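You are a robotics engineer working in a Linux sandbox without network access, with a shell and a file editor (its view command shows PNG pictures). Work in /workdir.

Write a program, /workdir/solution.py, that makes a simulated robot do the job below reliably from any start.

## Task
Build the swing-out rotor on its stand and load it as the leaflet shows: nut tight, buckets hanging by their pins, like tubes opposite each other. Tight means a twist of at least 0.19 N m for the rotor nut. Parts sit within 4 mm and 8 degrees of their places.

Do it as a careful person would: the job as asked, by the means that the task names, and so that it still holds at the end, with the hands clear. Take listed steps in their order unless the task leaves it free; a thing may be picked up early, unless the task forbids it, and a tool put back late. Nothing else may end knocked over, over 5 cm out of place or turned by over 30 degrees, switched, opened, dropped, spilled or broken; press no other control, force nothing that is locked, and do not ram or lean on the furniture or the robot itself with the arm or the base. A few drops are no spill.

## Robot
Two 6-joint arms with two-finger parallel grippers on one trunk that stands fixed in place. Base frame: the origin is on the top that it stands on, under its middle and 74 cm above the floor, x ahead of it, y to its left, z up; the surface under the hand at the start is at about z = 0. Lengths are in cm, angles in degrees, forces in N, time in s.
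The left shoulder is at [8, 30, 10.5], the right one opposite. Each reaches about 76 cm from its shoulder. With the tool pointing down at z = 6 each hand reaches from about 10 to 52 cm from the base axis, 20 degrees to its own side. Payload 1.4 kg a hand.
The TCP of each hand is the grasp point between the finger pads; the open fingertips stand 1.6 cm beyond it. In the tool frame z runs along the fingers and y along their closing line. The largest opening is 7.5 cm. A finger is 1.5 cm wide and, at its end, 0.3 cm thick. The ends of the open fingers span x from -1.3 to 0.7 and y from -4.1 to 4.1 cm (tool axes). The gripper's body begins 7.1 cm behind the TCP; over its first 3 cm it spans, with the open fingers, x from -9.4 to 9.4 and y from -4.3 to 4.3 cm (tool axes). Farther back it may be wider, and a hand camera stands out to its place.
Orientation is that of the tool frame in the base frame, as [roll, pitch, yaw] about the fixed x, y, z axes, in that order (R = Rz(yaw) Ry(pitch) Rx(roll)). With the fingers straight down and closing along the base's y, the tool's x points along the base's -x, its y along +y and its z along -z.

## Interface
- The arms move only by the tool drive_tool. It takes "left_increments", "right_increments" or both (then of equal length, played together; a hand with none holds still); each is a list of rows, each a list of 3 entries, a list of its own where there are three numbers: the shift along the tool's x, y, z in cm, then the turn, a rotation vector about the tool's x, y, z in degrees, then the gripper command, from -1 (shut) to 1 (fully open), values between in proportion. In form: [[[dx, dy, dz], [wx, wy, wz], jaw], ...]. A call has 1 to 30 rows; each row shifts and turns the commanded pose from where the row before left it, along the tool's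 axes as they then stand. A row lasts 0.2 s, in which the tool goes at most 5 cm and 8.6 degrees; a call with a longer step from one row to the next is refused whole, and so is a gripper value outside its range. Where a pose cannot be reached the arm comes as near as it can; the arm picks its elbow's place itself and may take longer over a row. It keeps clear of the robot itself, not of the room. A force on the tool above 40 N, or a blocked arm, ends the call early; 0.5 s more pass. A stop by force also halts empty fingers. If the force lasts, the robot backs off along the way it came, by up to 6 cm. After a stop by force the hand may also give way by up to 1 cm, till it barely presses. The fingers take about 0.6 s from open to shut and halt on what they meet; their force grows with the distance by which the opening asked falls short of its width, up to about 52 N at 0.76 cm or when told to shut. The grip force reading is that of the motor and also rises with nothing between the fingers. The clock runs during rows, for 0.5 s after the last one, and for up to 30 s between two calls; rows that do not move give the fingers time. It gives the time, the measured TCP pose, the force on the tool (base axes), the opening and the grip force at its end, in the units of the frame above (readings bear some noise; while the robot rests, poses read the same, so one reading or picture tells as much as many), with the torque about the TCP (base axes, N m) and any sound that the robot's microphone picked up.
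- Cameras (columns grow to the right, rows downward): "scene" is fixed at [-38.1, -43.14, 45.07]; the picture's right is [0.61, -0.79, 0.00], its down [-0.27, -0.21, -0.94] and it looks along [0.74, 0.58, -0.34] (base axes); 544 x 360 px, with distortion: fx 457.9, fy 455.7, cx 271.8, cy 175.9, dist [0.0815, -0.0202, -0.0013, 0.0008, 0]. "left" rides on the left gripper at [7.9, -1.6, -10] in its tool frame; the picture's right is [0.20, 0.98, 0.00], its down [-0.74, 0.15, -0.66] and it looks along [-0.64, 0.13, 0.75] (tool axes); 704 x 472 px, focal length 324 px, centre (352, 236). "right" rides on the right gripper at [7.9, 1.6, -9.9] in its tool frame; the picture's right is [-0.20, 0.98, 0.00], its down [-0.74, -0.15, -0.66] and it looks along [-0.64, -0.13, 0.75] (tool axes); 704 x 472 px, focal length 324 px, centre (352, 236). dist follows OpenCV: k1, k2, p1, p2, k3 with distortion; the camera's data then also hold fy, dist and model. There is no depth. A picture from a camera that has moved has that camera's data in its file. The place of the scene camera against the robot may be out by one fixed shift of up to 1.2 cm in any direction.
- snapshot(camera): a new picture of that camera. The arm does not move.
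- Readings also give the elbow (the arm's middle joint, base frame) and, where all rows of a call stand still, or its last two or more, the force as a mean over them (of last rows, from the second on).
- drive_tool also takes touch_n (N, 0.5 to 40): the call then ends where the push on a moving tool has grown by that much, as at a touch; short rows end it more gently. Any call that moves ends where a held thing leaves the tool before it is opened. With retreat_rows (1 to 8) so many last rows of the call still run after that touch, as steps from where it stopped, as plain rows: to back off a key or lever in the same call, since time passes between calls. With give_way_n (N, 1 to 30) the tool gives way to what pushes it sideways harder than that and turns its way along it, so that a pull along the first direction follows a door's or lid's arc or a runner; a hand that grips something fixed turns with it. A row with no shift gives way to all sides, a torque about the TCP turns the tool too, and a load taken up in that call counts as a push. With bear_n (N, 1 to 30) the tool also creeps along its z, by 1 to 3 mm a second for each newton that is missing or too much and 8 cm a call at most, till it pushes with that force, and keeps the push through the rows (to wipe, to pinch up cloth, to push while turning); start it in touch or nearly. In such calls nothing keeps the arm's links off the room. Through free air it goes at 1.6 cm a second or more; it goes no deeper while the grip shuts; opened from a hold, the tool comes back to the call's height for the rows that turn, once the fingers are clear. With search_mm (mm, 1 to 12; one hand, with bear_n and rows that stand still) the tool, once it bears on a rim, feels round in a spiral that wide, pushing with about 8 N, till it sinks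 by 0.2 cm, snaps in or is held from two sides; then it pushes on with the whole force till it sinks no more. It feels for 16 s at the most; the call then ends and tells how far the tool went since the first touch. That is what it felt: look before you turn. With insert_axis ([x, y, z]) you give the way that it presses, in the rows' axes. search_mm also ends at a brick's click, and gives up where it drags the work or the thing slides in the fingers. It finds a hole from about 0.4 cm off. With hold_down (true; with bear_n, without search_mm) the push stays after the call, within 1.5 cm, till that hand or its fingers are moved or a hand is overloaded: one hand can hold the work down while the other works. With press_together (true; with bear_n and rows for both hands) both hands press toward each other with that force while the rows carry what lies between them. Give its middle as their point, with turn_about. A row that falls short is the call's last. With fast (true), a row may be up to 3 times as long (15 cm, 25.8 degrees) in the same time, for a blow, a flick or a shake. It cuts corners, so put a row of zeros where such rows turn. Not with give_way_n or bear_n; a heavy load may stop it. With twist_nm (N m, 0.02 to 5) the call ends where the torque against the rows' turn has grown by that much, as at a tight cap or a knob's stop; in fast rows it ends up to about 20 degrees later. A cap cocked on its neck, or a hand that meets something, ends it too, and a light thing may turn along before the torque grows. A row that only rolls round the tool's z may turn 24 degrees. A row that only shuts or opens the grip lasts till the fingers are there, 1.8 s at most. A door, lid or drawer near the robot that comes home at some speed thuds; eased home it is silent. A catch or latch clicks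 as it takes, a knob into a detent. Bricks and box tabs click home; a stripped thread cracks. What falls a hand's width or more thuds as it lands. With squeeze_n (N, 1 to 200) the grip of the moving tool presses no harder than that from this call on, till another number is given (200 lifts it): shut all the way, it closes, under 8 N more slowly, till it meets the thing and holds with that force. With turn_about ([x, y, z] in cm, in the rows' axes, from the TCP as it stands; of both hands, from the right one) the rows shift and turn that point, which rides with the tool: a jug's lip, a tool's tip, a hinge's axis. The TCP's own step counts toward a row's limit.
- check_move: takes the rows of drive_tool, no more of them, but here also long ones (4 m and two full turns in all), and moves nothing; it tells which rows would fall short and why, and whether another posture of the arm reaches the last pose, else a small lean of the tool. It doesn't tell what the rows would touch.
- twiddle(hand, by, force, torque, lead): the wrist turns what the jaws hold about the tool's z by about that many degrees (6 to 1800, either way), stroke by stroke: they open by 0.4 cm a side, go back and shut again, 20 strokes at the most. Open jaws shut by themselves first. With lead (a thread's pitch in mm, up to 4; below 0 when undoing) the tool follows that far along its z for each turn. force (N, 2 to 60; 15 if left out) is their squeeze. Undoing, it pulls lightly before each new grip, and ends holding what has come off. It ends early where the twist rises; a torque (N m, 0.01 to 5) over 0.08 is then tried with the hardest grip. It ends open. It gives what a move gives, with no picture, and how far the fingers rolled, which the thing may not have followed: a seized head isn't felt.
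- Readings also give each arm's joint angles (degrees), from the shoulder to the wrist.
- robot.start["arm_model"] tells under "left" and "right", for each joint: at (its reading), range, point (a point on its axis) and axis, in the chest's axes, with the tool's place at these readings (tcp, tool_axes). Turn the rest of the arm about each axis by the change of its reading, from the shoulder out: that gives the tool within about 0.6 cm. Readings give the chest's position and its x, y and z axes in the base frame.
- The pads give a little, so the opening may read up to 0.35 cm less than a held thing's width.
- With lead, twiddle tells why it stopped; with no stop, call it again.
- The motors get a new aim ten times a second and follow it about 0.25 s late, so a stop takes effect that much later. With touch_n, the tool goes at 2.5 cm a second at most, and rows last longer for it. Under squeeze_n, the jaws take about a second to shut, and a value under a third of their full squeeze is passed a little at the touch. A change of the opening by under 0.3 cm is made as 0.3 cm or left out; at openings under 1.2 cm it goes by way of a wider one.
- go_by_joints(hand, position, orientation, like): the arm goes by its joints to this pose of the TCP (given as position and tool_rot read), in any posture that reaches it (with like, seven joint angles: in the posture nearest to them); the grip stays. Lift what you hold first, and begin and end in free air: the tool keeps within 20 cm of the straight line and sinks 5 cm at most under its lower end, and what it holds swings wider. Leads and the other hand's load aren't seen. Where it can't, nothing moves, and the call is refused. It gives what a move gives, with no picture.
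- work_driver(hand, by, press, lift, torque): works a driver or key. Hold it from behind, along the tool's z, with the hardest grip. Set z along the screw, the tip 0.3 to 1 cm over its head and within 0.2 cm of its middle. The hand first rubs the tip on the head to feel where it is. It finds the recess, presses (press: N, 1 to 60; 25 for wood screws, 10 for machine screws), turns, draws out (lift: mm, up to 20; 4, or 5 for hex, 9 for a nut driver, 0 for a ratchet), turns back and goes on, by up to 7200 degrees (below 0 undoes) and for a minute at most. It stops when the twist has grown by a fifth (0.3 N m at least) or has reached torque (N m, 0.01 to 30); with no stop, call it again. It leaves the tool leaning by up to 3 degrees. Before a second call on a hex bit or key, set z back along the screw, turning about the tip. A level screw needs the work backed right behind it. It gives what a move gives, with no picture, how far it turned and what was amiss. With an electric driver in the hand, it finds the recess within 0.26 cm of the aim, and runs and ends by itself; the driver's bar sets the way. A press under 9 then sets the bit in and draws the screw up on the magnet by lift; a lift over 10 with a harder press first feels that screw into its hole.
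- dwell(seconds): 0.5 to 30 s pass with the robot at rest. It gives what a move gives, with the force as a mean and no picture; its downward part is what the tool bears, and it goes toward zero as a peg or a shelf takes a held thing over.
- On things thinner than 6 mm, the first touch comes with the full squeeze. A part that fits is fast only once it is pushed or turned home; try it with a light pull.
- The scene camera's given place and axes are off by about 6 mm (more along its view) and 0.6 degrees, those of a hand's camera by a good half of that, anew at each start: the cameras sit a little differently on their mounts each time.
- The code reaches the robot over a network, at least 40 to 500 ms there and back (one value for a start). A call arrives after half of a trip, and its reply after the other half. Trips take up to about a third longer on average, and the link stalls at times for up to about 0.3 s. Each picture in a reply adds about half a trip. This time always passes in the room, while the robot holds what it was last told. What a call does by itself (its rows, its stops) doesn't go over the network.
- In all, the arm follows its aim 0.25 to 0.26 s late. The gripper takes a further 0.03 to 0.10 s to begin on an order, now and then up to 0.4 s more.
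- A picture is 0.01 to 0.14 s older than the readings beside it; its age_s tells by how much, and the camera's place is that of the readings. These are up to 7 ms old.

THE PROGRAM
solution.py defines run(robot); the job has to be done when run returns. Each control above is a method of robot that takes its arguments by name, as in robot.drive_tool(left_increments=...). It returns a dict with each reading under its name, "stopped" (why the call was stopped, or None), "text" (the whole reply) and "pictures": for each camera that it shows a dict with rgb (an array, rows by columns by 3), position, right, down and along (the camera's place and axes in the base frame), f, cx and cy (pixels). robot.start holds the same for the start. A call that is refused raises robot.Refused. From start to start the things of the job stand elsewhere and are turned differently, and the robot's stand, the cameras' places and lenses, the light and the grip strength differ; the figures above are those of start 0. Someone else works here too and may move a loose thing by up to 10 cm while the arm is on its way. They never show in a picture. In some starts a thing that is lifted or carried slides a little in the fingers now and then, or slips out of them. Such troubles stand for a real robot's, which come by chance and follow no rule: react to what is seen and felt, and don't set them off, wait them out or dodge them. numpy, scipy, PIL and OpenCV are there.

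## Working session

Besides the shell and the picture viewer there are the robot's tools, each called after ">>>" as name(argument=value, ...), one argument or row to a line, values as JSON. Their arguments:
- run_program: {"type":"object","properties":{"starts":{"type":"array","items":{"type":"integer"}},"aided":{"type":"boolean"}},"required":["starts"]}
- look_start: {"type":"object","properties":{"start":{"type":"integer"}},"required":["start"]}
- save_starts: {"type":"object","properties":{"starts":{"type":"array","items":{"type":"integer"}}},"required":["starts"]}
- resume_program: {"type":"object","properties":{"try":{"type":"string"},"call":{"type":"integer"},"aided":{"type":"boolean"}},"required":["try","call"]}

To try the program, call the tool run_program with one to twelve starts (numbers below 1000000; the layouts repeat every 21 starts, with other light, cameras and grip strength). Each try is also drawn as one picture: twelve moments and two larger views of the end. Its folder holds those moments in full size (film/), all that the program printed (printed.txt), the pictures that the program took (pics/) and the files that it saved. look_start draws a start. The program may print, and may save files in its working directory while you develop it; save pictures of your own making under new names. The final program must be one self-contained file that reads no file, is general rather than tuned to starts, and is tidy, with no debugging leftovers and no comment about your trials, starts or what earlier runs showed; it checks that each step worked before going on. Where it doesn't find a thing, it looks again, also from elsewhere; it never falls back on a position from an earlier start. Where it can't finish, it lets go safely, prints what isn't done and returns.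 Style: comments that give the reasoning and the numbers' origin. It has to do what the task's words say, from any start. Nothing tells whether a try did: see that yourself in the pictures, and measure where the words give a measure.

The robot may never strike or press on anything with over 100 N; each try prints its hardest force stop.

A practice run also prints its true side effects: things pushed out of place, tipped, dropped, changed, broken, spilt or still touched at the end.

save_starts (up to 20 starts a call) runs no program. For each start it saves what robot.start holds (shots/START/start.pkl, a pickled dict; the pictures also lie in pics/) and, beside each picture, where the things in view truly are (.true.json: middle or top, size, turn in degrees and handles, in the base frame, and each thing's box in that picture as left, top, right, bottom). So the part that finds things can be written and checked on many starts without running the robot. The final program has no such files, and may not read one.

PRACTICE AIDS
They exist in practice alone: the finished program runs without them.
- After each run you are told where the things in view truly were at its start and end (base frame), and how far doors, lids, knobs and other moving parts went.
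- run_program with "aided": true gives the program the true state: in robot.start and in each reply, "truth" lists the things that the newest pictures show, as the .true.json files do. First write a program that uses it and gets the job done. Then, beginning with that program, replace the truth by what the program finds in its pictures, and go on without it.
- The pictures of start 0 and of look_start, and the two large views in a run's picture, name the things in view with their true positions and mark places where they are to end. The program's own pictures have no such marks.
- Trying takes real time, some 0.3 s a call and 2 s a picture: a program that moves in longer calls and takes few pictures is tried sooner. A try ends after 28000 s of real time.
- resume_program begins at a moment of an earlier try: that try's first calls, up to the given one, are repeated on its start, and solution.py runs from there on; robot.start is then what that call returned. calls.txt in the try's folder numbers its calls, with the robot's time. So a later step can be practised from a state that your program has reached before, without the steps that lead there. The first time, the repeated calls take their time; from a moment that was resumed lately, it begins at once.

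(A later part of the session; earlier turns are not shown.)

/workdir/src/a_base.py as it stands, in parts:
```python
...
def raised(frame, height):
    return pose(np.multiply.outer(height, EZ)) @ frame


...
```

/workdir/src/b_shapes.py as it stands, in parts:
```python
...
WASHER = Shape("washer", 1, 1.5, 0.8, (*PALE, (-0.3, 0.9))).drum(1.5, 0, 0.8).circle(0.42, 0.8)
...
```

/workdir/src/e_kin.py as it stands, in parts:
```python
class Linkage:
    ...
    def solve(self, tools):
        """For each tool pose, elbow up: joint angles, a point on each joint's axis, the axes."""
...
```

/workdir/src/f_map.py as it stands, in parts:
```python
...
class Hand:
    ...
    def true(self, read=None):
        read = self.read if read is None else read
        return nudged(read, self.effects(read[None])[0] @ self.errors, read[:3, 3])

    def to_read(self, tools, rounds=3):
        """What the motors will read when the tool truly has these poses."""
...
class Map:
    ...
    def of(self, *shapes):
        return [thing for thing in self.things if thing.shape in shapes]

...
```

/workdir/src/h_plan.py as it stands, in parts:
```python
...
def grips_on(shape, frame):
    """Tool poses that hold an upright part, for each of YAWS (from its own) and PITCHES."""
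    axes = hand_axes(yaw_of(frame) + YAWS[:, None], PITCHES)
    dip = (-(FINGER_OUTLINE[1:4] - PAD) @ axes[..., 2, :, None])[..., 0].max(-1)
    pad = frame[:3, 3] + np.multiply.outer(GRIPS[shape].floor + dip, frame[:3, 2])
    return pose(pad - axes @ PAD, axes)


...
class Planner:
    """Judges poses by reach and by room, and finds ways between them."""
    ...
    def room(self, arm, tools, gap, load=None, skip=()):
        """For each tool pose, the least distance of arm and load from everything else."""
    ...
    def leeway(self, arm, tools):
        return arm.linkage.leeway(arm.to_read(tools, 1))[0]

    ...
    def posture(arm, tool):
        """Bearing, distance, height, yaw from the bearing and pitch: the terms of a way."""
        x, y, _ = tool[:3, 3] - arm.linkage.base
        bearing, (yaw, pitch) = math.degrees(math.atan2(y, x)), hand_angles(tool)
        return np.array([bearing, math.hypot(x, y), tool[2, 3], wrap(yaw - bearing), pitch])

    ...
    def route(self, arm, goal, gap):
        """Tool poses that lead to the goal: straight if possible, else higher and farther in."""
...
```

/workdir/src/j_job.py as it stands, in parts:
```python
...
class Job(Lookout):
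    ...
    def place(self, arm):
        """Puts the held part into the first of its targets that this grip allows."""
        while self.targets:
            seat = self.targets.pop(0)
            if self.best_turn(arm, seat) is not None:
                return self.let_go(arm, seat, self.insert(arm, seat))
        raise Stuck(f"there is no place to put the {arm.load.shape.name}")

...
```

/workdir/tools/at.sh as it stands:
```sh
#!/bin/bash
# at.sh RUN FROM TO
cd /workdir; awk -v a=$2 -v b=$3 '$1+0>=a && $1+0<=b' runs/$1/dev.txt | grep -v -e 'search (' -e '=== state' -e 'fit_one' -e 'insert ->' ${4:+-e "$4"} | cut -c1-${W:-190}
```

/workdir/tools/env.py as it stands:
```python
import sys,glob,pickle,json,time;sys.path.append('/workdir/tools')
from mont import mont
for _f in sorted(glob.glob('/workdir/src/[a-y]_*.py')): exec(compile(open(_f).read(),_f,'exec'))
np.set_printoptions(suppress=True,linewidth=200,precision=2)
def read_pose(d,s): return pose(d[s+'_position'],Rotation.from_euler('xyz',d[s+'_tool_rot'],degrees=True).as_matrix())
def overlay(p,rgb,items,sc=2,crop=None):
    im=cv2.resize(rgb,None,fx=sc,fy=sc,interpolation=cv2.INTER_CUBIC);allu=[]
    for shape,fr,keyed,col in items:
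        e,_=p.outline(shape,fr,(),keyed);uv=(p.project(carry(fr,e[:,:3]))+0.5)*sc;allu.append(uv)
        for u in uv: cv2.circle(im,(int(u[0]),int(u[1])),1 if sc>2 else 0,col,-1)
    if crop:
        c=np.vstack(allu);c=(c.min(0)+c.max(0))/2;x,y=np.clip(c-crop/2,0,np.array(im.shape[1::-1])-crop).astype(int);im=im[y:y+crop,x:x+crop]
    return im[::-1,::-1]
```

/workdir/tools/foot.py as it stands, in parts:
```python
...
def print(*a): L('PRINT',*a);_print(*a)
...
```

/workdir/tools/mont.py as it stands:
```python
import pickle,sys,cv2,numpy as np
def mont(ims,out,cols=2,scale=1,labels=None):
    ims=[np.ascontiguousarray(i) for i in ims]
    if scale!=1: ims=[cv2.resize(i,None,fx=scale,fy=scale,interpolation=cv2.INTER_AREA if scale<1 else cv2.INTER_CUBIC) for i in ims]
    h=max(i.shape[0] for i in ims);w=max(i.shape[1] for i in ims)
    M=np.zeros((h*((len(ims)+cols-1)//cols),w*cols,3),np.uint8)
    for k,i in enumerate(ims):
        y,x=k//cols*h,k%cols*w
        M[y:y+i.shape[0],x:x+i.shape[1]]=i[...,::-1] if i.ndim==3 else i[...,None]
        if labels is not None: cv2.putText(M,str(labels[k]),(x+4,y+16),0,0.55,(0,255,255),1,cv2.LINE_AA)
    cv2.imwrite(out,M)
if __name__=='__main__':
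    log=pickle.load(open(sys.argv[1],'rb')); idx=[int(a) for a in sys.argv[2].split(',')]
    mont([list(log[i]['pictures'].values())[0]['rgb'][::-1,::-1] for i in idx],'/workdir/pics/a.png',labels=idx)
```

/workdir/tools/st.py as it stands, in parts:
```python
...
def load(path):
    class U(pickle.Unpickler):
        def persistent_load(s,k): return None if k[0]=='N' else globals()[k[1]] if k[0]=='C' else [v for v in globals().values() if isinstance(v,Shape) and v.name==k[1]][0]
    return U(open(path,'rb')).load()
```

```bash
cd /workdir && cat tools/show.py && python3 tools/show.py 030_start52 171 175 186 187 214 215 -w 2 -s 1
```

```text
# usage: show.py RUN n1 n2 ... [-s scale] : looks with the map's outlines drawn in
import sys;exec(open('/workdir/tools/env.py').read())
a=sys.argv[1:];opt={}
while len(a)>2 and a[-2].startswith('-'): opt[a[-2]]=a[-1];a=a[:-2]
run=glob.glob('/workdir/runs/%s*'%a[0])[0];sc=float(opt.get('-s',1));crop=int(opt.get('-c',0))
SH={v.name:v for v in list(globals().values()) if isinstance(v,Shape)}
class H: pass
ims=[]
for n in a[1:]:
    rgb=cv2.imread(run+'/p%03d.png'%int(n))[...,::-1].copy()
    try: d=pickle.load(open(run+'/look%03d.pkl'%int(n),'rb'))
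    except Exception: ims.append(cv2.resize(rgb,None,fx=sc,fy=sc)[::-1,::-1]);continue
    h=H();h.eye=H();h.eye.mount=h.eye.given_mount=d['mount'];h.gap=d['gap']
    p=Picture(dict(f=d.get('f',324),cx=352,cy=236,right=EX,down=EY,along=EZ,position=(0,0,0),rgb=rgb),h);p.camera=d['camera'];p.mask_hand()
    im=cv2.resize(rgb,None,fx=sc,fy=sc,interpolation=cv2.INTER_CUBIC);mid=[]
    for i,(name,fr,tk,w) in enumerate(d['things']):
        if name=='rack' and '-r' not in opt: continue
        e,_=p.outline(SH[name],fr,[(SH[o[0]],o[1]) for j,o in enumerate(d['things']) if j!=i],tk) if name!='rack' else (np.array([(x,y,z) for x in(-9,9) for y in(-3.1,3.1) for z in np.linspace(0,7,30)]),0)
        uv=(p.project(carry(fr,e[:,:3]))+0.5)*sc
        if w and not mid and len(uv): mid=[uv.mean(0)]
        if '-n' not in opt:
          for u in uv[::int(opt.get('-e',1))]: cv2.circle(im,(int(u[0]),int(u[1])),0 if sc<2.5 else 1,(0,255,0) if w else (255,0,255),-1)
    if crop:
        c=mid[0] if mid else np.array([300,300])*sc;x,y=np.clip(c-crop/2,0,np.array(im.shape[1::-1])-crop).astype(int);im=im[y:y+crop,x:x+crop]
    im=np.ascontiguousarray(im[::-1,::-1]);cv2.putText(im,n,(4,16),0,0.6,(255,255,0),2);ims.append(im)
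cols=int(opt.get('-w',max(1,min(len(ims),1500//ims[0].shape[1]))))
while len(ims)%cols: ims.append(0*ims[0])
cv2.imwrite('/workdir/pics/show.png',np.vstack([np.hstack(ims[i:i+cols]) for i in range(0,len(ims),cols)])[...,::-1])
```

View /workdir/pics/show.png

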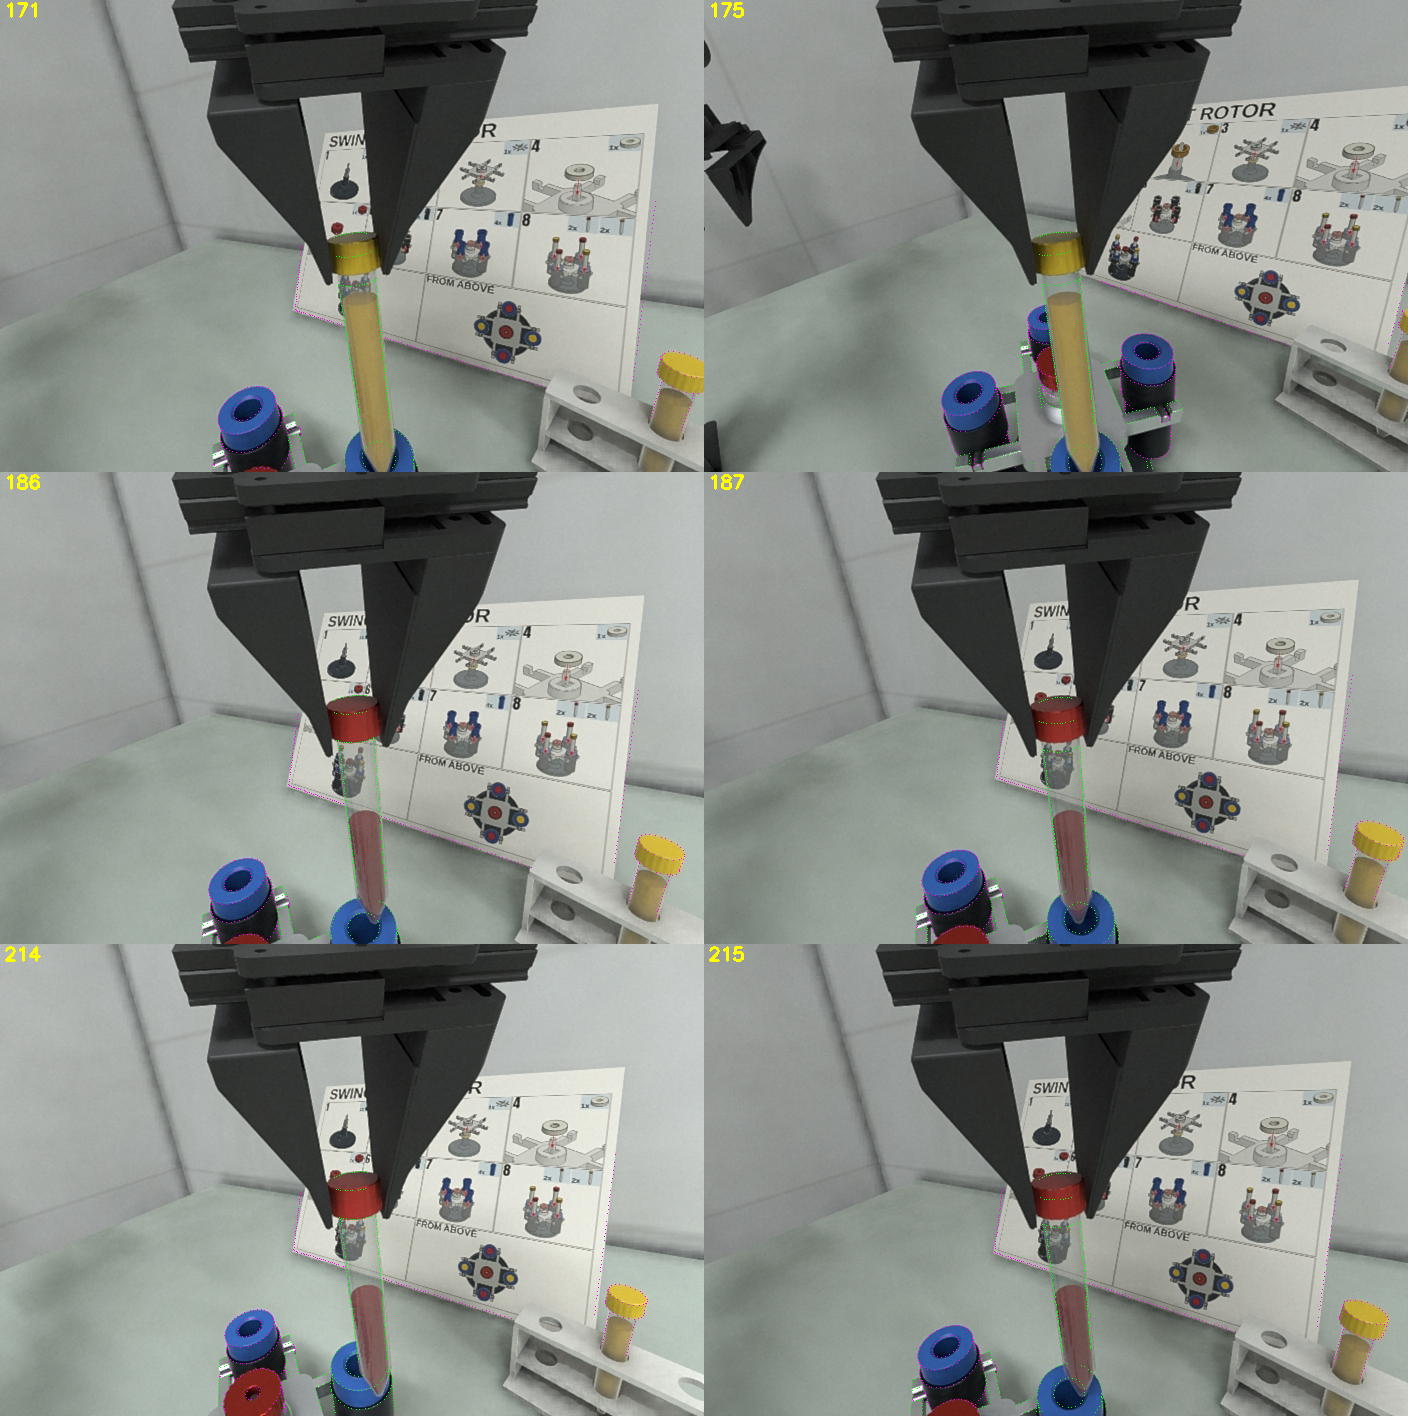

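```bash
cd /workdir && W=200 tools/at.sh 030_start53 585 640 | head -60; echo ......; W=200 tools/at.sh 030_start53 780 900 | head -90
```

```text
 588   arrive z11.0 [-0.6 -0.4 -5.4] [ 0.4 -0.7  4.2] [-0.2  0.2  2. ] [-0.9 -0.   0.2] rot 0.1
 589    look#136 l TTTT sle q0.80 s0.77 x0 | buc q0.77 s0.57 x3
 589   sight ->  rel [0.08 0.09 7.42] tilt 0.1 twist -0.0 F [3.9, -3.8, 3.3]
 590    before wiggle h 6.96 aim-read 0.21 [2.6, -1.9, 3.1]
 591   lower -> True rel [ 0.02 -0.06  6.68] tilt 0.9 twist 0.0 F [-0.3, -0.1, 0.5]
 597   lower -> True rel [-0.05 -0.04  0.23] tilt 0.5 twist -0.0 F [3.9, -1.8, 2.5]
 598   look#137 l TTTT buc q0.84 s0.37 x15 | sle q0.75 s0.46 x68 | *sle q0.79 s0.44 x1
 601   look#138 l TTTT buc q0.86 s0.41 x10 | sle q0.75 s0.53 x6
 601  let_go L seat(bucket [42.3  9.7  3.5]) [0. 0. 0.] ->  
 601  plan sleeve[  3.5 -14.5  -0. ] seat(bucket [43.9 18.5  3.5]) -> (8.27,L,(14,6),seat(bucket [43.9 18.5  3.5])) 
 603   look#139 l T sle q0.88 s1.00 x5
 606   arrive z9.0 [  0.9  -8.6 -10.4] [  0.3  -3.5 -15.2] rot 1.5
 606  pick L sleeve[  3.5 -14.5  -0. ] (14,6) !! the left hand is held back
 606  PRINT the left hand is held back
 608  recover ->  
 608  plan sleeve[  3.5 -14.5  -0. ] seat(bucket [43.9 18.5  3.5]) -> (7.14,L,(10,5),seat(bucket [43.9 18.5  3.5])) 
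 610   look#140 l T sle q0.84 s1.00 x4
 612   arrive z9.0 [ -4.8 -14.8 -26.4] rot 32.7
 612  pick L sleeve[  3.5 -14.5  -0. ] (10,5) !! the left hand is held back
 612  PRINT the left hand is held back
 614  recover ->  
 614  plan sleeve[  3.5 -14.5  -0. ] seat(bucket [43.9 18.5  3.5]) -> (6.45,L,(17,5),seat(bucket [43.9 18.5  3.5])) 
 615  pick L sleeve[  3.5 -14.5  -0. ] (17,5) !! the left arm fell short
 615  PRINT the left arm fell short
 617  recover ->  
 617  plan sleeve[  3.5 -14.5  -0. ] seat(bucket [43.9 18.5  3.5]) -> (4.76,L,(12,6),seat(bucket [43.9 18.5  3.5])) 
 619   look#141 l T sle q0.81 s1.00 x5
 621   arrive z9.0 [ -3.2 -10.4 -15. ] rot 28.0
 621  pick L sleeve[  3.5 -14.5  -0. ] (12,6) !! the left hand is held back
 621  PRINT the left hand is held back
 623  recover ->  
 623  plan sleeve[  3.5 -14.5  -0. ] seat(bucket [43.9 18.5  3.5]) -> (7.08,R,(0,2),seat(table [20.  2.  0.])) 
 625  pick R sleeve[  3.5 -14.5  -0. ] (0,2) !! the left arm fell short
 625  PRINT the left arm fell short
 627  recover ->  
 627  plan sleeve[  3.5 -14.5  -0. ] seat(bucket [43.9 18.5  3.5]) -> (6.87,R,(5,2),seat(table [20.  2.  0.])) 
 631   look#142 r T sle q0.89 s1.00 x14
 634   arrive z8.9 [-0.4 -2.  -1.6] [-1.2  1.  -0.8] rot 0.4
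 635   look#143 r T sle q0.83 s1.00 x3
 637  pick R sleeve[  3.4 -14.8   2.8] (5,2) -> True gap 3.51 posture [99. 15. 12. 43. -1.]
 639     look#144 r T *G11 q0.73 s0.20 x10 | sle q0.83 s0.75 x5
 639    sight ->  rel [-0.97  0.14  1.78] tilt 1.0 twist 0.0 F [-2.8, -5.5, -3.0]
 639   bring -> [0. 0. 0.] posture [68. 35. 11.  2.  0.]
 640   arrive z0.7 [ 2.2 -1.1  1.3] rot 0.5
......
 780   look#185 l T *G3 q0.68 s0.49 x21 | red q0.86 s0.52 x6
 782   look#186 l T red q0.72 s0.69 x15
 785   arrive z12.4 [ 0.1  0.9 -8.7] [ 1.1 -0.9 -2.7] rot 0.5
 786   look#187 l T red q0.88 s0.70 x17
 788   arrive z12.4 [-1.6 -0.1 -3.1] [-0.1 -1.2  1.5] rot 0.3
 789   look#188 l T red q0.73 s0.70 x58 | *red q0.90 s0.70 x1 | *red q0.64 s0.70 x0 | *yel q0.75 s0.62 x5
 791   arrive z12.5 [0.5 1.  7.1] [-0.   0.9  3.8] rot 0.5
 792   look#189 l T *G3 q0.73 s0.66 x2 | red q0.90 s0.70 x0 | *red q0.68 s0.65 x4
 794  pick L red tube[ 34.8 -11.4   9.3] (29,8) -> True gap 2.12 posture [-55.  50.  21.   8.  37.]
 796     look#190 l T?TTT red q0.78 s0.72 x21
 796    sight ->  rel [-6.26  1.72  9.15] tilt 0.7 twist -0.0 F [2.6, -1.0, 2.3]
 798     look#191 l T???? red q0.71 s0.73 x27 | *red q0.81 s0.73 x15
 798    sight ->  rel [-0.52 -0.07  9.73] tilt 12.0 twist -0.0 F [2.8, 0.0, 2.5]
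 800     look#192 l T???? red q0.76 s0.77 x29 | *red q0.88 s0.72 x6
 800    sight ->  rel [-0.28  0.02 10.38] tilt 6.6 twist -0.0 F [-4.5, 0.6, -4.3]
 800   bring -> [0. 0. 0.] posture [-17.  40.  26.   1.  26.]
 802   arrive z12.5 [-1.9 -0.9 -0.5] [-19.    4.3 -13.8] rot 4.9
 802  insert L seat(sleeve [44.  18.5  4.2]) !! the left hand is held back
 802  PRINT the left hand is held back
 804  recover ->  
 806     look#193 l TTTTT red q0.81 s0.74 x21 | sle q0.82 s0.34 x3 | *yel q0.85 s0.68 x2
 806    sight ->  rel [-3.12  1.05  9.67] tilt 3.3 twist 0.0 F [-1.1, 1.0, -3.0]
 808     look#194 l TT?TT red q0.68 s0.75 x25 | *red q0.83 s0.74 x1 | sle q0.89 s0.31 x1
 808    sight ->  rel [-0.47 -0.13  9.93] tilt 3.5 twist -0.0 F [-2.7, 2.4, -3.0]
 808   bring -> [0. 0. 0.] posture [-34.  34.  26.   7.  22.]
 810   arrive z12.5 [ 0.5 -1.5 -2.7] [-0.4 -0.2 -1.9] rot 0.7
 811    look#195 l T??TT red q0.76 s0.75 x8
 811   sight ->  rel [-0.01  0.15  8.46] tilt 0.5 twist -0.0 F [2.1, -0.3, 1.6]
 812   lower -> True rel [0.08 0.05 7.07] tilt 0.1 twist -0.0 F [3.3, -1.2, 2.1]
 814    before wiggle h 5.07 aim-read -0.52 [1.5, -1.0, 3.2]
 816    before wiggle h 4.14 aim-read -0.78 [2.3, -2.0, 5.4]
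 817    before wiggle h 3.92 aim-read -0.57 [-1.2, -0.7, 0.2]
 819    before wiggle h 2.78 aim-read -0.57 [0.6, -0.5, 1.5]
 821    before wiggle h 1.54 aim-read -0.50 [-0.5, -0.4, 1.2]
 823    before wiggle h 0.50 aim-read -0.62 [1.9, -1.2, 3.5]
 824    before wiggle h 0.43 aim-read -0.58 [-2.9, 1.2, -0.4]
 825    before wiggle h 0.44 aim-read -0.59 [-2.5, 0.6, 0.6]
 826   lower -> False rel [-0.12  0.13  0.44] tilt 0.6 twist 0.0 F [-2.3, 0.7, 1.2]
 827   look#196 l TTTTT *rot q0.83 s0.47 x8 | *buc q0.70 s0.44 x13 | sle q0.92 s0.35 x128 | *sle q0.92 s0.35 x10 | red q0.60 s0.36 x7 | *red q0.84 s0.36 x17
 830   look#197 l TTTTT *buc q0.92 s0.30 x9 | sle q0.88 s0.53 x21 | red q0.85 s0.58 x3
 830  let_go L seat(sleeve [33.5 11.   4.2]) [0. 0. 0.] ->  
 830  plan red tube[ 32.1 -14.    0.6] seat(sleeve [43.9 18.5  4.2]) -> (6.60,L,(22,8),seat(sleeve [43.9 18.5  4.2])) 
 832   look#198 l T red q0.90 s0.51 x15
 834   look#199 l T red q0.84 s0.70 x10
 837   arrive z12.5 [ 1.   2.9 -1.2] [ 0.6 -0.1  4.5] rot 0.6
 838   look#200 l T red q0.76 s0.70 x25 | *red q0.81 s0.70 x2
 840   arrive z12.5 [ 0.2  0.7 -4.5] [-0.7 -0.6 -1.6] rot 0.4
 841   look#201 l T red q0.85 s0.70 x2
 843   arrive z12.5 [-0.1 -0.7 -4.1] [ 0.1  0.  -1.8] rot 0.2
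 844   look#202 l T red q0.86 s0.70 x12
 846  pick L red tube[ 31.9 -13.9   8.1] (22,8) -> True gap 2.12 posture [-59.  51.  20.   6.  36.]
 848     look#203 l T??TT red q0.73 s0.72 x48 | *red q0.84 s0.72 x4
 848    sight ->  rel [-3.53 -5.65  8.82] tilt 1.8 twist -0.0 F [1.7, -1.6, 2.7]
 850     look#204 l T???? red q0.88 s0.73 x5 | *red q0.87 s0.71 x8
 850    sight ->  rel [-0.59  2.36  8.02] tilt 13.7 twist -0.0 F [1.1, -0.6, 0.5]
 852     look#205 l TT??T red q0.84 s0.75 x7 | sle q0.85 s0.38 x4
 852    sight ->  rel [0.05 0.39 8.55] tilt 0.7 twist -0.0 F [-6.4, 1.4, -5.3]
 852   bring -> [0. 0. 0.] posture [-16.  40.  25.   2.  23.]
 855   arrive z12.5 [ 0.4  2.6 11.2] [ 1.3 -3.5  4.4] [ 0.1  1.2 -0.8] rot 0.4
 856    look#206 l TT??T red q0.76 s0.76 x30 | *red q0.87 s0.72 x2 | sle q0.80 s0.37 x6
 856   sight ->  rel [ 0.32 -0.58  8.82] tilt 3.1 twist -0.0 F [2.9, -1.2, 2.1]
 857   arrive z12.5 [ 0.5 -1.1  0.2] rot 0.4
 858    look#207 l TT??T red q0.88 s0.72 x2 | sle q0.81 s0.37 x1
 858   sight ->  rel [-0.17  0.06  8.35] tilt 0.6 twist 0.0 F [3.5, -0.7, 3.3]
 859    before wiggle h 7.88 aim-read -0.38 [3.1, -1.0, 3.3]
 860   lower -> True rel [-0.14  0.12  7.53] tilt 1.6 twist 0.0 F [-0.1, -0.1, -0.8]
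 863    before wiggle h 4.25 aim-read -0.51 [3.8, -0.6, 3.2]
 865    before wiggle h 3.39 aim-read -0.98 [3.9, -1.8, 3.6]
 867    before wiggle h 2.23 aim-read -1.06 [2.8, -0.1, 3.9]
 869    before wiggle h 0.97 aim-read -1.02 [2.7, -0.4, 4.4]
 870    before wiggle h 0.53 aim-read -0.57 [-2.4, 1.7, -1.0]
 871    before wiggle h 0.52 aim-read -0.56 [0.2, 1.0, 0.5]
 872   lower -> False rel [-0.31  1.23  0.46] tilt 3.5 twist -0.0 F [-1.9, 0.7, -0.5]
 873   look#208 l TTTTT *buc q0.54 s0.38 x9 | sle q0.85 s0.44 x6 | red q0.30 s0.35 x35 | *red q0.52 s0.31 x6
 875    look#209 l F???T red q0.29 s0.72 x28
 875   sight L seat(sleeve [44.1 18.6  4.1]) !! the red tube is not seen in the hand
 875  insert L seat(sleeve [44.1 18.6  4.1]) !! the red tube is not seen in the hand
 875  PRINT the red tube is not seen in the hand
 877  recover ->  
 879     look#210 l FTTTT red q0.31 s0.76 x22 | *buc q0.52 s0.34 x9 | sle q0.75 s0.40 x23 | *sle q0.77 s0.40 x4
 879    sight L seat(sleeve [44.  18.4  4.1]) !! the red tube is not seen in the hand
 879   bring L seat(sleeve [44.  18.4  4.1]) !! the red tube is not seen in the hand
 879  insert L seat(sleeve [44.  18.4  4.1]) !! the red tube is not seen in the hand
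 879  PRINT the red tube is not seen in the hand
 881  recover ->  
 883     look#211 l FT?TT red q0.28 s0.77 x21 | sle q0.75 s0.36 x8
 883    sight L seat(sleeve [44.  18.4  4.1]) !! the red tube is not seen in the hand
 883   bring L seat(sleeve [44.  18.4  4.1]) !! the red tube is not seen in the hand
 883  insert L seat(sleeve [44.  18.4  4.1]) !! the red tube is not seen in the hand
 883  PRINT the red tube is not seen in the hand
```

```bash
cd /workdir && python3 tools/show.py 030_start53 190 191 192 204 207 208 209 210 -w 4 -s 1.2 -c 380
```

```text
(no output)
```

View /workdir/pics/show.png

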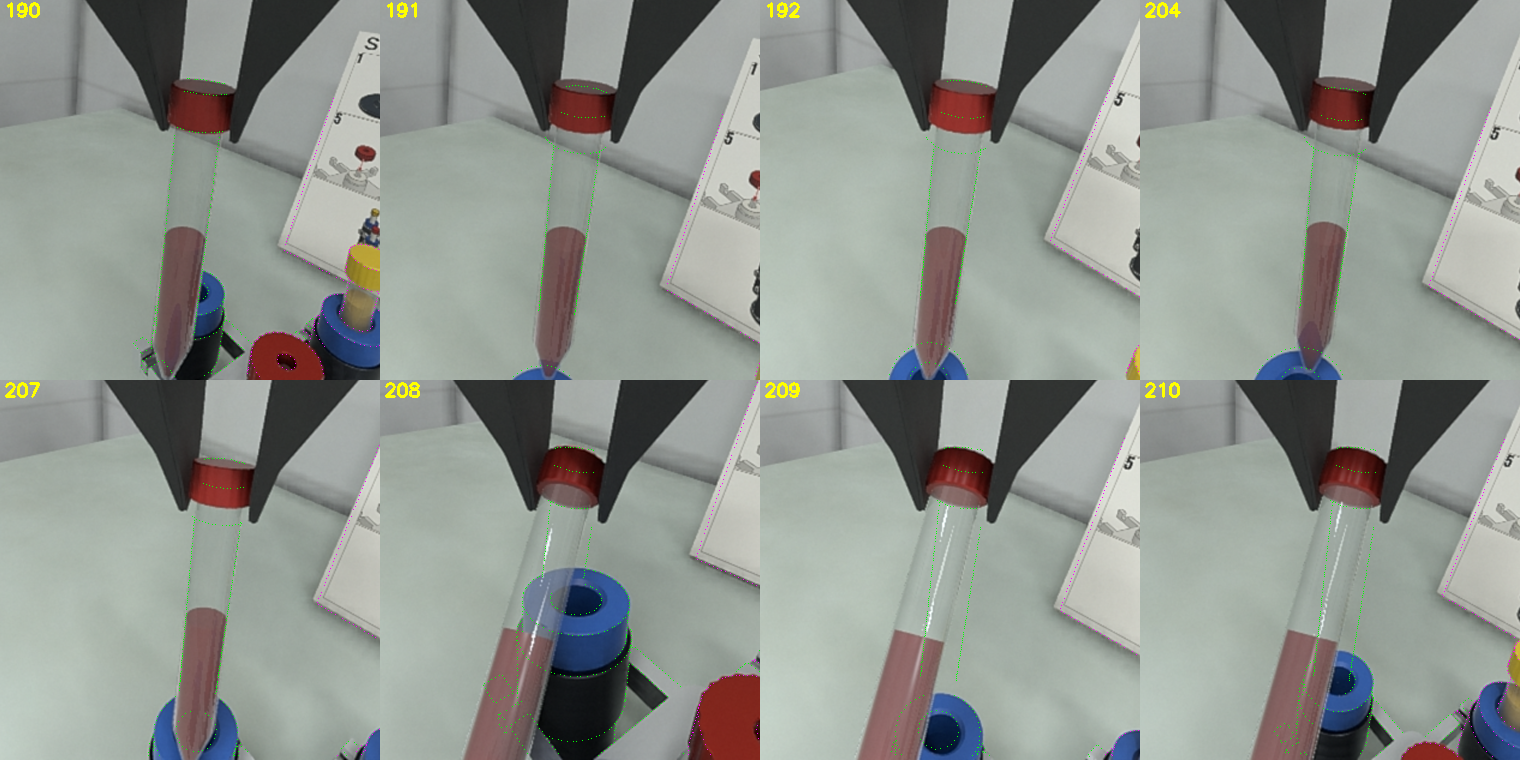

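```bash
cd /workdir && cat tools/env.py tools/st.py tools/old.py; cat > /tmp/z.py <<'E'
import cv2,numpy as np
ims=[]
for run,n,(x,y) in (('030_start53',191,(0,0)),('030_start53',205,(0,0)),('030_start52',186,(0,0)),('030_start52',174,(0,0))):
    im=cv2.imread('/workdir/runs/%s/p%03d.png'%(run,n))[::-1,::-1]
    x0=255 if '53' in run else 310
    ims.append(cv2.resize(im[215:472,x0:x0+110],None,fx=3.4,fy=3.4,interpolation=cv2.INTER_CUBIC))
cv2.imwrite('/workdir/pics/show.png',np.hstack(ims))
E
python3 /tmp/z.py
```

```text
import sys,glob,pickle,json,time;sys.path.append('/workdir/tools')
from mont import mont
for _f in sorted(glob.glob('/workdir/src/[a-y]_*.py')): exec(compile(open(_f).read(),_f,'exec'))
np.set_printoptions(suppress=True,linewidth=200,precision=2)
def read_pose(d,s): return pose(d[s+'_position'],Rotation.from_euler('xyz',d[s+'_tool_rot'],degrees=True).as_matrix())
def overlay(p,rgb,items,sc=2,crop=None):
    im=cv2.resize(rgb,None,fx=sc,fy=sc,interpolation=cv2.INTER_CUBIC);allu=[]
    for shape,fr,keyed,col in items:
        e,_=p.outline(shape,fr,(),keyed);uv=(p.project(carry(fr,e[:,:3]))+0.5)*sc;allu.append(uv)
        for u in uv: cv2.circle(im,(int(u[0]),int(u[1])),1 if sc>2 else 0,col,-1)
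    if crop:
        c=np.vstack(allu);c=(c.min(0)+c.max(0))/2;x,y=np.clip(c-crop/2,0,np.array(im.shape[1::-1])-crop).astype(int);im=im[y:y+crop,x:x+crop]
    return im[::-1,::-1]
exec(open('/workdir/tools/env.py').read())
def load(path):
    class U(pickle.Unpickler):
        def persistent_load(s,k): return None if k[0]=='N' else globals()[k[1]] if k[0]=='C' else [v for v in globals().values() if isinstance(v,Shape) and v.name==k[1]][0]
    return U(open(path,'rb')).load()
exec(open('/workdir/tools/env.py').read())
SH={v.name:v for v in list(globals().values()) if isinstance(v,Shape)}
class H: pass
def old_look(run,n):
    run=glob.glob('/workdir/runs/%s*'%run)[0]
    rgb=cv2.imread(run+'/p%03d.png'%n)[...,::-1].copy();d=pickle.load(open(run+'/look%03d.pkl'%n,'rb'))
    h=H();h.eye=H();h.eye.mount=h.eye.given_mount=d['mount'];h.gap=d['gap']
    p=Picture(dict(f=d.get('f',324),cx=352,cy=236,right=EX,down=EY,along=EZ,position=(0,0,0),rgb=rgb),h);p.camera=d['camera'];p.mask_hand();p.rgb=rgb
    return p,d['things']
```

View /workdir/pics/show.png

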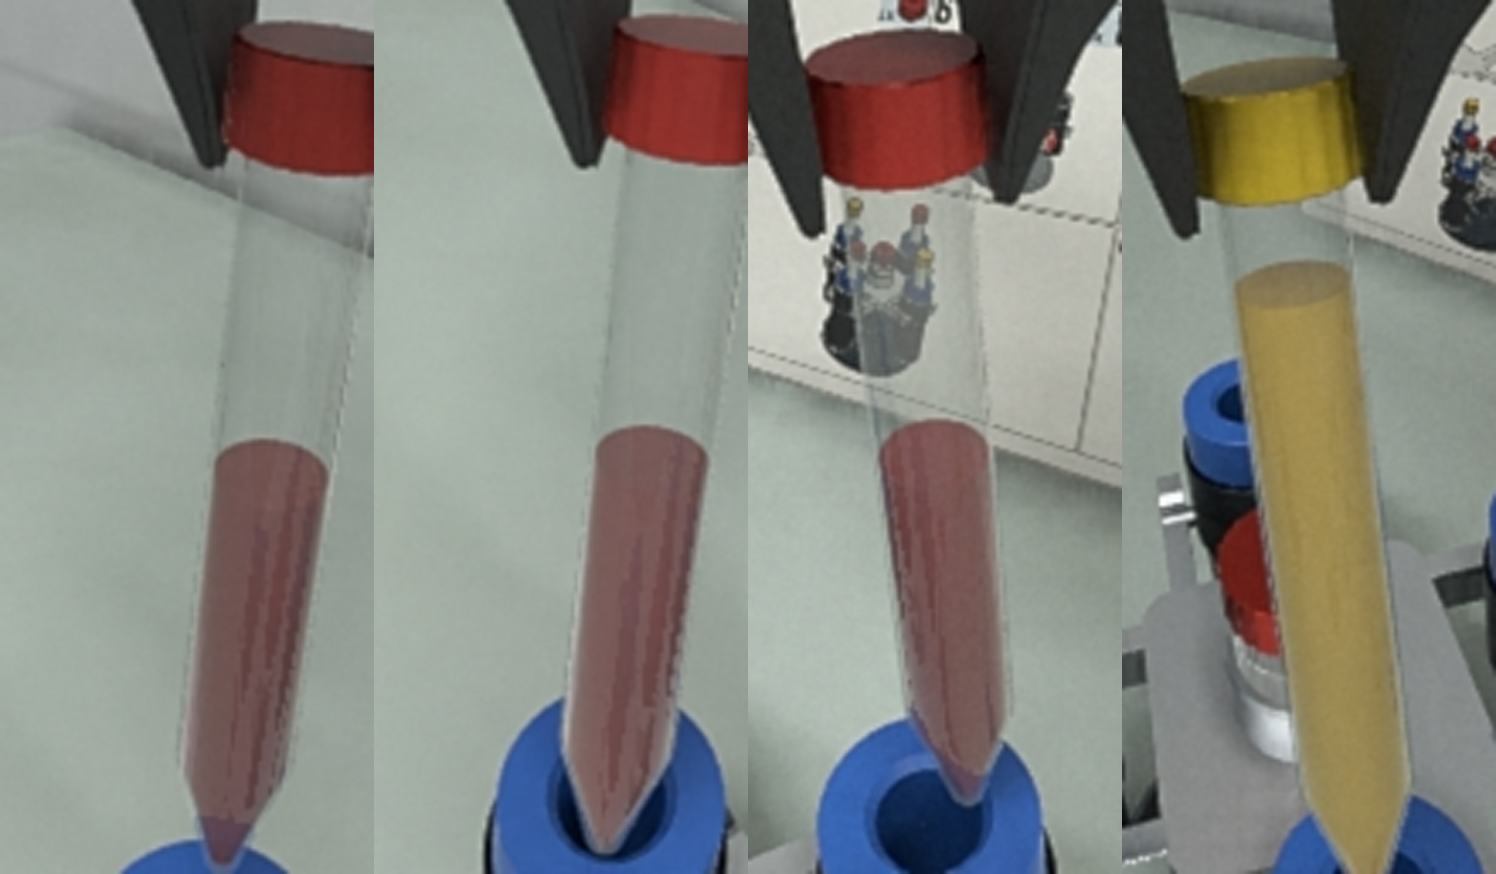

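```bash
cd /workdir && ls runs/030_start53 | grep -v -e '^p[0-9]' -e '^look' -e '^before' -e '^state' | head; ls runs/030_start53/film; sed -n 603,628p runs/030_start53/calls.txt | cut -c1-260; echo; W=220 tools/at.sh 030_start50 98 125; sed -n 104,118p runs/030_start50/calls.txt | cut -c1-260
```

```text
calls.txt
dev.txt
film
film.png
log.pkl
pics
printed.txt
solution.py
00_0s.png
01_54s.png
02_108s.png
03_173s.png
04_277s.png
05_425s.png
06_583s.png
07_806s.png
08_998s.png
09_1233s.png
10_1441s.png
11_1710s.png
603 1148.9 s snapshot
604 1149.2 s check_move
605 1154.2 s drive_tool
606 1155.4 s drive_tool
607 1156.8 s drive_tool
608 1157.8 s drive_tool
609 1159.0 s drive_tool
610 1159.1 s snapshot
611 1159.4 s check_move
612 1160.4 s drive_tool
613 1161.8 s drive_tool
614 1162.6 s drive_tool
615 1164.9 s drive_tool
616 1166.3 s drive_tool
617 1167.5 s drive_tool
618 1169.4 s drive_tool
619 1169.5 s snapshot
620 1169.8 s check_move
621 1174.8 s drive_tool
622 1176.2 s drive_tool
623 1177.3 s drive_tool
624 1179.3 s drive_tool
625 1184.1 s drive_tool
626 1185.5 s drive_tool
627 1186.7 s drive_tool
628 1191.4 s drive_tool

  98    look#38 l TT rot q0.84 s0.77 x0 | sta q0.83 s0.21 x2
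  98   sight ->  rel [ 0.02 -0.06  2.7 ] tilt 0.2 twist -0.2 F [4.2, -0.7, -2.1]
  99   lower -> True rel [-0.   -0.01  2.05] tilt 0.1 twist -0.1 F [3.4, -1.0, 0.3]
 101   lower -> True rel [-0.01  0.1   0.07] tilt 0.5 twist 0.0 F [2.1, -1.3, 0.0]
 102   look#39 l TT rot q0.86 s0.72 x0 | sta q0.85 s0.31 x11
 105   look#40 l TT rot q0.83 s0.86 x3 | sta q0.85 s0.21 x2
 105  let_go L seat(stand [39.6 22.3  7.8]) [0. 0. 0.] ->  
 105  plan washer[ 41.7 -17.8  -0. ] seat(stand [39.6 22.3 10.4]) -> (5.17,R,(25,2),seat(table [10. 10.  0.])) 
 107   STOP stopped in row 8 (right hand): the arm was blocked; the commanded pose is now the measured one [0.06, 0.01, -0.01] [-0.7, 1.0, 0.5] gap 4.44
 107  pick R washer[ 41.7 -17.8  -0. ] (25,2) !! the right arm was stopped: stopped in row 8 (right hand): the arm was blocked; the commanded pose is now the measured one
 107  PRINT the right arm was stopped: stopped in row 8 (right hand): the arm was blocked; the commanded pose is now the measured one
 109  recover ->  
 109  plan washer[ 41.7 -17.8  -0. ] seat(stand [39.6 22.3 10.4]) -> (4.97,R,(35,6),seat(table [10. 10.  0.])) 
 110   STOP stopped in row 4 (right hand): the arm was blocked; the commanded pose is now the measured one [0.01, -0.01, -0.04] [0.3, 1.4, -1.0] gap 4.44
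 110  pick R washer[ 41.7 -17.8  -0. ] (35,6) !! the right arm was stopped: stopped in row 4 (right hand): the arm was blocked; the commanded pose is now the measured one
 110  PRINT the right arm was stopped: stopped in row 4 (right hand): the arm was blocked; the commanded pose is now the measured one
 112  recover ->  
 112  plan washer[ 41.7 -17.8  -0. ] seat(stand [39.6 22.3 10.4]) -> (4.48,R,(28,2),seat(table [10. 10.  0.])) 
 113   STOP stopped in row 3 (right hand): the arm was blocked; the commanded pose is now the measured one [0.02, 0.02, 0.0] [-0.3, 0.2, 0.3] gap 4.44
 113  pick R washer[ 41.7 -17.8  -0. ] (28,2) !! the right arm was stopped: stopped in row 3 (right hand): the arm was blocked; the commanded pose is now the measured one
 113  PRINT the right arm was stopped: stopped in row 3 (right hand): the arm was blocked; the commanded pose is now the measured one
 115  recover ->  
 115  plan washer[ 41.7 -17.8  -0. ] seat(stand [39.6 22.3 10.4]) -> (4.19,R,(8,3),seat(table [10. 10.  0.])) 
 116   STOP stopped in row 6 (right hand): the arm was blocked; the commanded pose is now the measured one [-0.02, 0.04, 0.03] [-0.4, -1.0, 0.7] gap 4.44
 116  pick R washer[ 41.7 -17.8  -0. ] (8,3) !! the right arm was stopped: stopped in row 6 (right hand): the arm was blocked; the commanded pose is now the measured one
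 116  PRINT the right arm was stopped: stopped in row 6 (right hand): the arm was blocked; the commanded pose is now the measured one
 118  recover ->  
 118  plan washer[ 41.7 -17.8  -0. ] seat(stand [39.6 22.3 10.4]) -> (3.97,R,(23,3),seat(table [10. 10.  0.])) 
 120   look#41 r T was q0.94 s1.00 x2
 122   look#42 r T was q0.88 s1.00 x2
 125   arrive z1.7 [-2.8 -1.2 -5.8] [0.8 0.4 1.7] rot 0.4
104 218.3 s drive_tool
105 218.6 s snapshot
106 224.6 s drive_tool
107 226.8 s drive_tool
108 228.3 s drive_tool
109 229.7 s drive_tool
110 231.6 s drive_tool
111 233.2 s drive_tool
112 234.5 s drive_tool
113 236.2 s drive_tool
114 237.7 s drive_tool
115 239.1 s drive_tool
116 241.3 s drive_tool
117 242.9 s drive_tool
118 244.3 s drive_tool
```

```bash
cd /workdir && cat > /tmp/a.py <<'E'
exec(open('/workdir/tools/st.py').read())
for run,ns,k in (('030_start50',(105,109,112,115,118),1),('030_start53',(601,608,614,617,623,627),0)):
  for n in ns:
    j=load('/workdir/runs/%s/state%04d.pkl'%(run,n));a=j.arms[k]
    print(n,Planner.posture(a,a.true()).round(0),a.read[:3,3],a.reply[a.side+'_joint angles'],a.linkage.solve(a.read[None])[0][0],j.planner.leeway(a,a.true()[None]),j.planner.room(a,a.true()[None],a.gap), a.reply[a.side+'_elbow'],a.linkage.solve(a.read[None])[1][0,2])
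print(a.linkage.range)
j=load('/workdir/runs/030_start50/state0105.pkl');a=j.arms[1];w=j.world.of(WASHER)[0]
g=raised(grips_on(WASHER,w.frame)[25,2],10)
r=np.array(j.planner.route(a,g,4.5));print(a.linkage.solve(a.to_read(r))[0][:12]);print([Planner.posture(a,t).round(0) for t in r[[0,5,10,-1]]],len(r))
E
python3 /tmp/a.py
```

```text
105 [-54.  21.  22.   0.  18.] [ 19.79 -47.5   22.43] [-52.9, -13.5, 0.0, 92.9, 82.1, 89.2, 2.4] [-52.8  -13.51  92.82  82.14  89.26   2.56] [5.95] [4.] [3.49, -26.69, 36.2] [  3.48 -26.69  36.17]
109 [-37.  24.  21. -23.  13.] [ 26.39 -44.21  20.88] [-36.6, -4.4, 0.0, 88.6, 83.7, 93.5, 23.7] [-36.55  -4.42  88.55  83.77  93.57  23.79] [4.3] [4.] [5.99, -30.01, 36.8] [  5.97 -29.99  36.82]
112 [-29.  25.  20. -18.  15.] [ 29.26 -42.12  20.58] [-28.7, -3.7, 0.0, 88.8, 80.4, 93.2, 19.4] [-28.63  -3.72  88.76  80.39  93.26  19.51] [7.69] [4.] [6.21, -30.11, 36.8] [  6.25 -30.15  36.85]
115 [-27.  26.  21. -20.  15.] [ 29.93 -41.34  20.66] [-26.7, -3.0, 0.0, 88.0, 80.7, 93.4, 21.1] [-26.61  -3.02  87.91  80.77  93.44  21.19] [7.31] [4.] [6.51, -30.3, 36.92] [  6.54 -30.28  36.87]
118 [-22.  26.  20.  -5.  13.] [ 31.32 -39.48  20.25] [-21.5, -0.7, 0.0, 86.6, 80.6, 90.3, 6.5] [-21.4   -0.69  86.57  80.66  90.28   6.62] [7.42] [4.] [7.59, -30.6, 36.89] [  7.57 -30.62  36.9 ]
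601 [-29.  41.  15.   3.  21.] [41.6   9.02 15.98] [30.2, 18.6, 0.0, 75.6, 61.2, 90.6, 5.2] [30.21 18.64 75.66 61.17 90.66  5.18] [12.55] [1.66] [15.0, 24.72, 35.5] [15.02 24.74 35.52]
608 [-93.  44.  11. -35.  25.] [  1.67 -15.59  12.13] [92.9, 25.6, 0.0, 75.6, 52.8, 75.2, -31.0] [ 92.86  25.64  75.6   52.86  75.26 -31.02] [12.53] [0.68] [5.29, 16.59, 34.29] [ 5.33 16.59 34.31]
614 [-93.  43.  12. -43.  25.] [  1.7  -14.54  13.05] [92.5, 25.3, 0.0, 73.4, 58.4, 72.3, -40.1] [ 92.51  25.29  73.48  58.35  72.38 -40.08] [12.] [1.42] [5.4, 16.69, 34.4] [ 5.42 16.73 34.38]
617 [-94.  42.  14.   4.  27.] [  1.3  -13.58  16.08] [94.0, 17.3, 0.0, 79.6, 51.3, 86.4, 7.7] [94.   17.26 79.62 51.33 86.35  7.64] [13.54] [-0.08] [5.29, 20.22, 35.72] [ 5.31 20.18 35.72]
623 [-93.  43.  11. -27.  24.] [  1.76 -14.92  12.58] [93.5, 23.7, 0.0, 77.4, 52.0, 78.7, -23.8] [ 93.43  23.67  77.43  52.01  78.63 -23.78] [12.98] [1.04] [5.18, 17.4, 34.71] [ 5.25 17.41 34.68]
627 [-52.  22.  15.  34.  18.] [18.46 11.74 15.64] [55.6, -20.7, 0.0, 114.2, 67.5, 99.0, 37.9] [ 55.51 -20.74 114.23  67.46  99.    37.78] [20.81] [4.] [1.89, 36.01, 35.2] [ 1.83 36.05 35.19]
[[-148.  173.]
 [ -88.  118.]
 [   2.  175.]
 [ -88.   88.]
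 [   2.  178.]
 [-118.  118.]]
[[-49.36 -11.54  92.49  81.44  90.45   6.53]
 [-46.    -9.49  92.01  80.89  91.5   10.45]
 [-42.73  -7.39  91.4   80.47  92.4   14.33]
 [-39.51  -5.25  90.67  80.18  93.15  18.18]
 [-36.36  -3.08  89.83  79.99  93.75  22.01]
 [-33.25  -0.9   88.9   79.9   94.22  25.81]
 [-30.19   1.27  87.88  79.9   94.55  29.6 ]
 [-27.15   3.44  86.8   79.96  94.76  33.37]
 [-24.14   5.58  85.67  80.08  94.83  37.13]
 [-21.15   7.68  84.5   80.23  94.79  40.87]
 [-18.18   9.74  83.32  80.4   94.63  44.61]
 [-15.2   11.74  82.14  80.58  94.36  48.34]]
[array([-51.,  22.,  22.,  -4.,  17.]), array([-33.,  26.,  19., -25.,  13.]), array([-16.,  30.,  17., -46.,   9.]), array([ 19.,  38.,  12., -88.,   0.])] 21
```

```bash
cd /workdir && ls runs/030_start50/film runs/030_start50/pics | head -30; cat > /tmp/a.py <<'E'
exec(open('/workdir/tools/st.py').read())
for n in (105,109,112,115,118):
    j=load('/workdir/runs/030_start50/state%04d.pkl'%n)
    print(n,[ (a.side,a.aim[:3,3].round(1),a.read[:3,3].round(1),a.lag.round(2),a.parked) for a in j.arms])
print(j.arms[1].reply['text'][:1500])
print([(t.shape.name,t.place.round(0)) for t in j.world.things])
E
python3 /tmp/a.py
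```

```text
runs/030_start50/film:
00_0s.png
01_59s.png
02_112s.png
03_195s.png
04_312s.png
05_436s.png
06_673s.png
07_873s.png
08_1077s.png
09_1327s.png
10_1552s.png
11_1838s.png

runs/030_start50/pics:
000_left.json
000_left.png
000_right.json
000_right.png
000_scene.json
000_scene.png
003_left.json
003_left.png
006_left.json
006_left.png
008_left.json
008_left.png
011_left.json
011_left.png
013_left.json
105 [('left', array([39.6, 22.2, 13.7]), array([39.6, 22.3, 13.3]), array([ 0.04, -0.01,  0.7 ,  0.28, -1.71, -0.07]), False), ('right', array([ 19.5, -47.3,  22.2]), array([ 19.8, -47.5,  22.4]), array([0., 0., 0., 0., 0., 0.]), True)]
109 [('left', array([17.6, 46.3, 22.7]), array([17.8, 46.4, 22.6]), array([ 0.04, -0.01,  0.7 ,  0.28, -1.71, -0.07]), True), ('right', array([ 26.2, -44.1,  21. ]), array([ 26.4, -44.2,  20.9]), array([0., 0., 0., 0., 0., 0.]), False)]
112 [('left', array([17.6, 46.3, 22.7]), array([17.8, 46.4, 22.6]), array([ 0.04, -0.01,  0.7 ,  0.28, -1.71, -0.07]), True), ('right', array([ 29.2, -42.1,  20.8]), array([ 29.3, -42.1,  20.6]), array([0., 0., 0., 0., 0., 0.]), False)]
115 [('left', array([17.6, 46.3, 22.7]), array([17.8, 46.4, 22.6]), array([ 0.04, -0.01,  0.7 ,  0.28, -1.71, -0.07]), True), ('right', array([ 29.9, -41.4,  20.8]), array([ 29.9, -41.3,  20.7]), array([0., 0., 0., 0., 0., 0.]), False)]
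118 [('left', array([17.6, 46.3, 22.7]), array([17.8, 46.4, 22.6]), array([ 0.04, -0.01,  0.7 ,  0.28, -1.71, -0.07]), True), ('right', array([ 31.3, -39.4,  20.4]), array([ 31.3, -39.5,  20.2]), array([0., 0., 0., 0., 0., 0.]), False)]
time_s: 244.3
left_position: [17.85, 46.44, 22.62]
left_tool_rot: [176.0, 18.3, -130.5]
left_contact_force: [0.9, 0.3, -0.4]
left_ft_torque: [-0.03, 0.01, 0.03]
left_finger_gap: 4.64
left_grip_force: 0.1
left_joint angles: [-51.0, -17.3, 0.0, 95.1, 83.8, 93.5, -1.5]
left_elbow: [2.28, 25.39, 35.72]
right_position: [31.32, -39.48, 20.25]
right_tool_rot: [178.7, 13.4, 151.8]
right_contact_force: [-2.9, -0.3, -2.4]
right_ft_torque: [0.02, -0.04, 0.02]
right_finger_gap: 4.44
right_grip_force: 0.0
right_joint angles: [-21.5, -0.7, 0.0, 86.6, 80.6, 90.3, 6.5]
right_elbow: [7.59, -30.6, 36.89]
right joints allow a turn about the tool's z of: [120.0, -130.0]
chest position: [-0.0, -0.01, 10.5]
chest axes: [[1.0, 0.0, 0.0], [0.0, 1.0, 0.0], [0.0, 0.0, 1.0]]
stops so far: 4
[('leaflet', array([64., -1., -0.])), ('stand', array([40., 22.,  0.])), ('sleeve', array([25.,  8.,  0.])), ('sleeve', array([36.,  6., -0.])), ('bucket', array([60., 22., -0.])), ('bucket', array([71., 30., -0.])), ('collar', array([40., 22.,  7.])), ('sleeve', array([ 8., -8., -0.])), ('sleeve', array([16., -1.,  0.])), ('yellow tube', array([29., -4.,  1.])), ('yellow tube', array([32., -1.,  1.])), ('nut', array([ 1., 11.,  0.])), ('rotor', array([40., 22.,  8.])), ('bucket', array([41., 63., -0.])), ('bucket', array([59., 55.,  0.])), ('red tube', array([ 23., -11.,   1.])), ('red tube', array([26., -8.,  1.])), ('washer', array([ 42., -18.,  -0.])), ('rack', array([28., -6.,  0.]))]
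```

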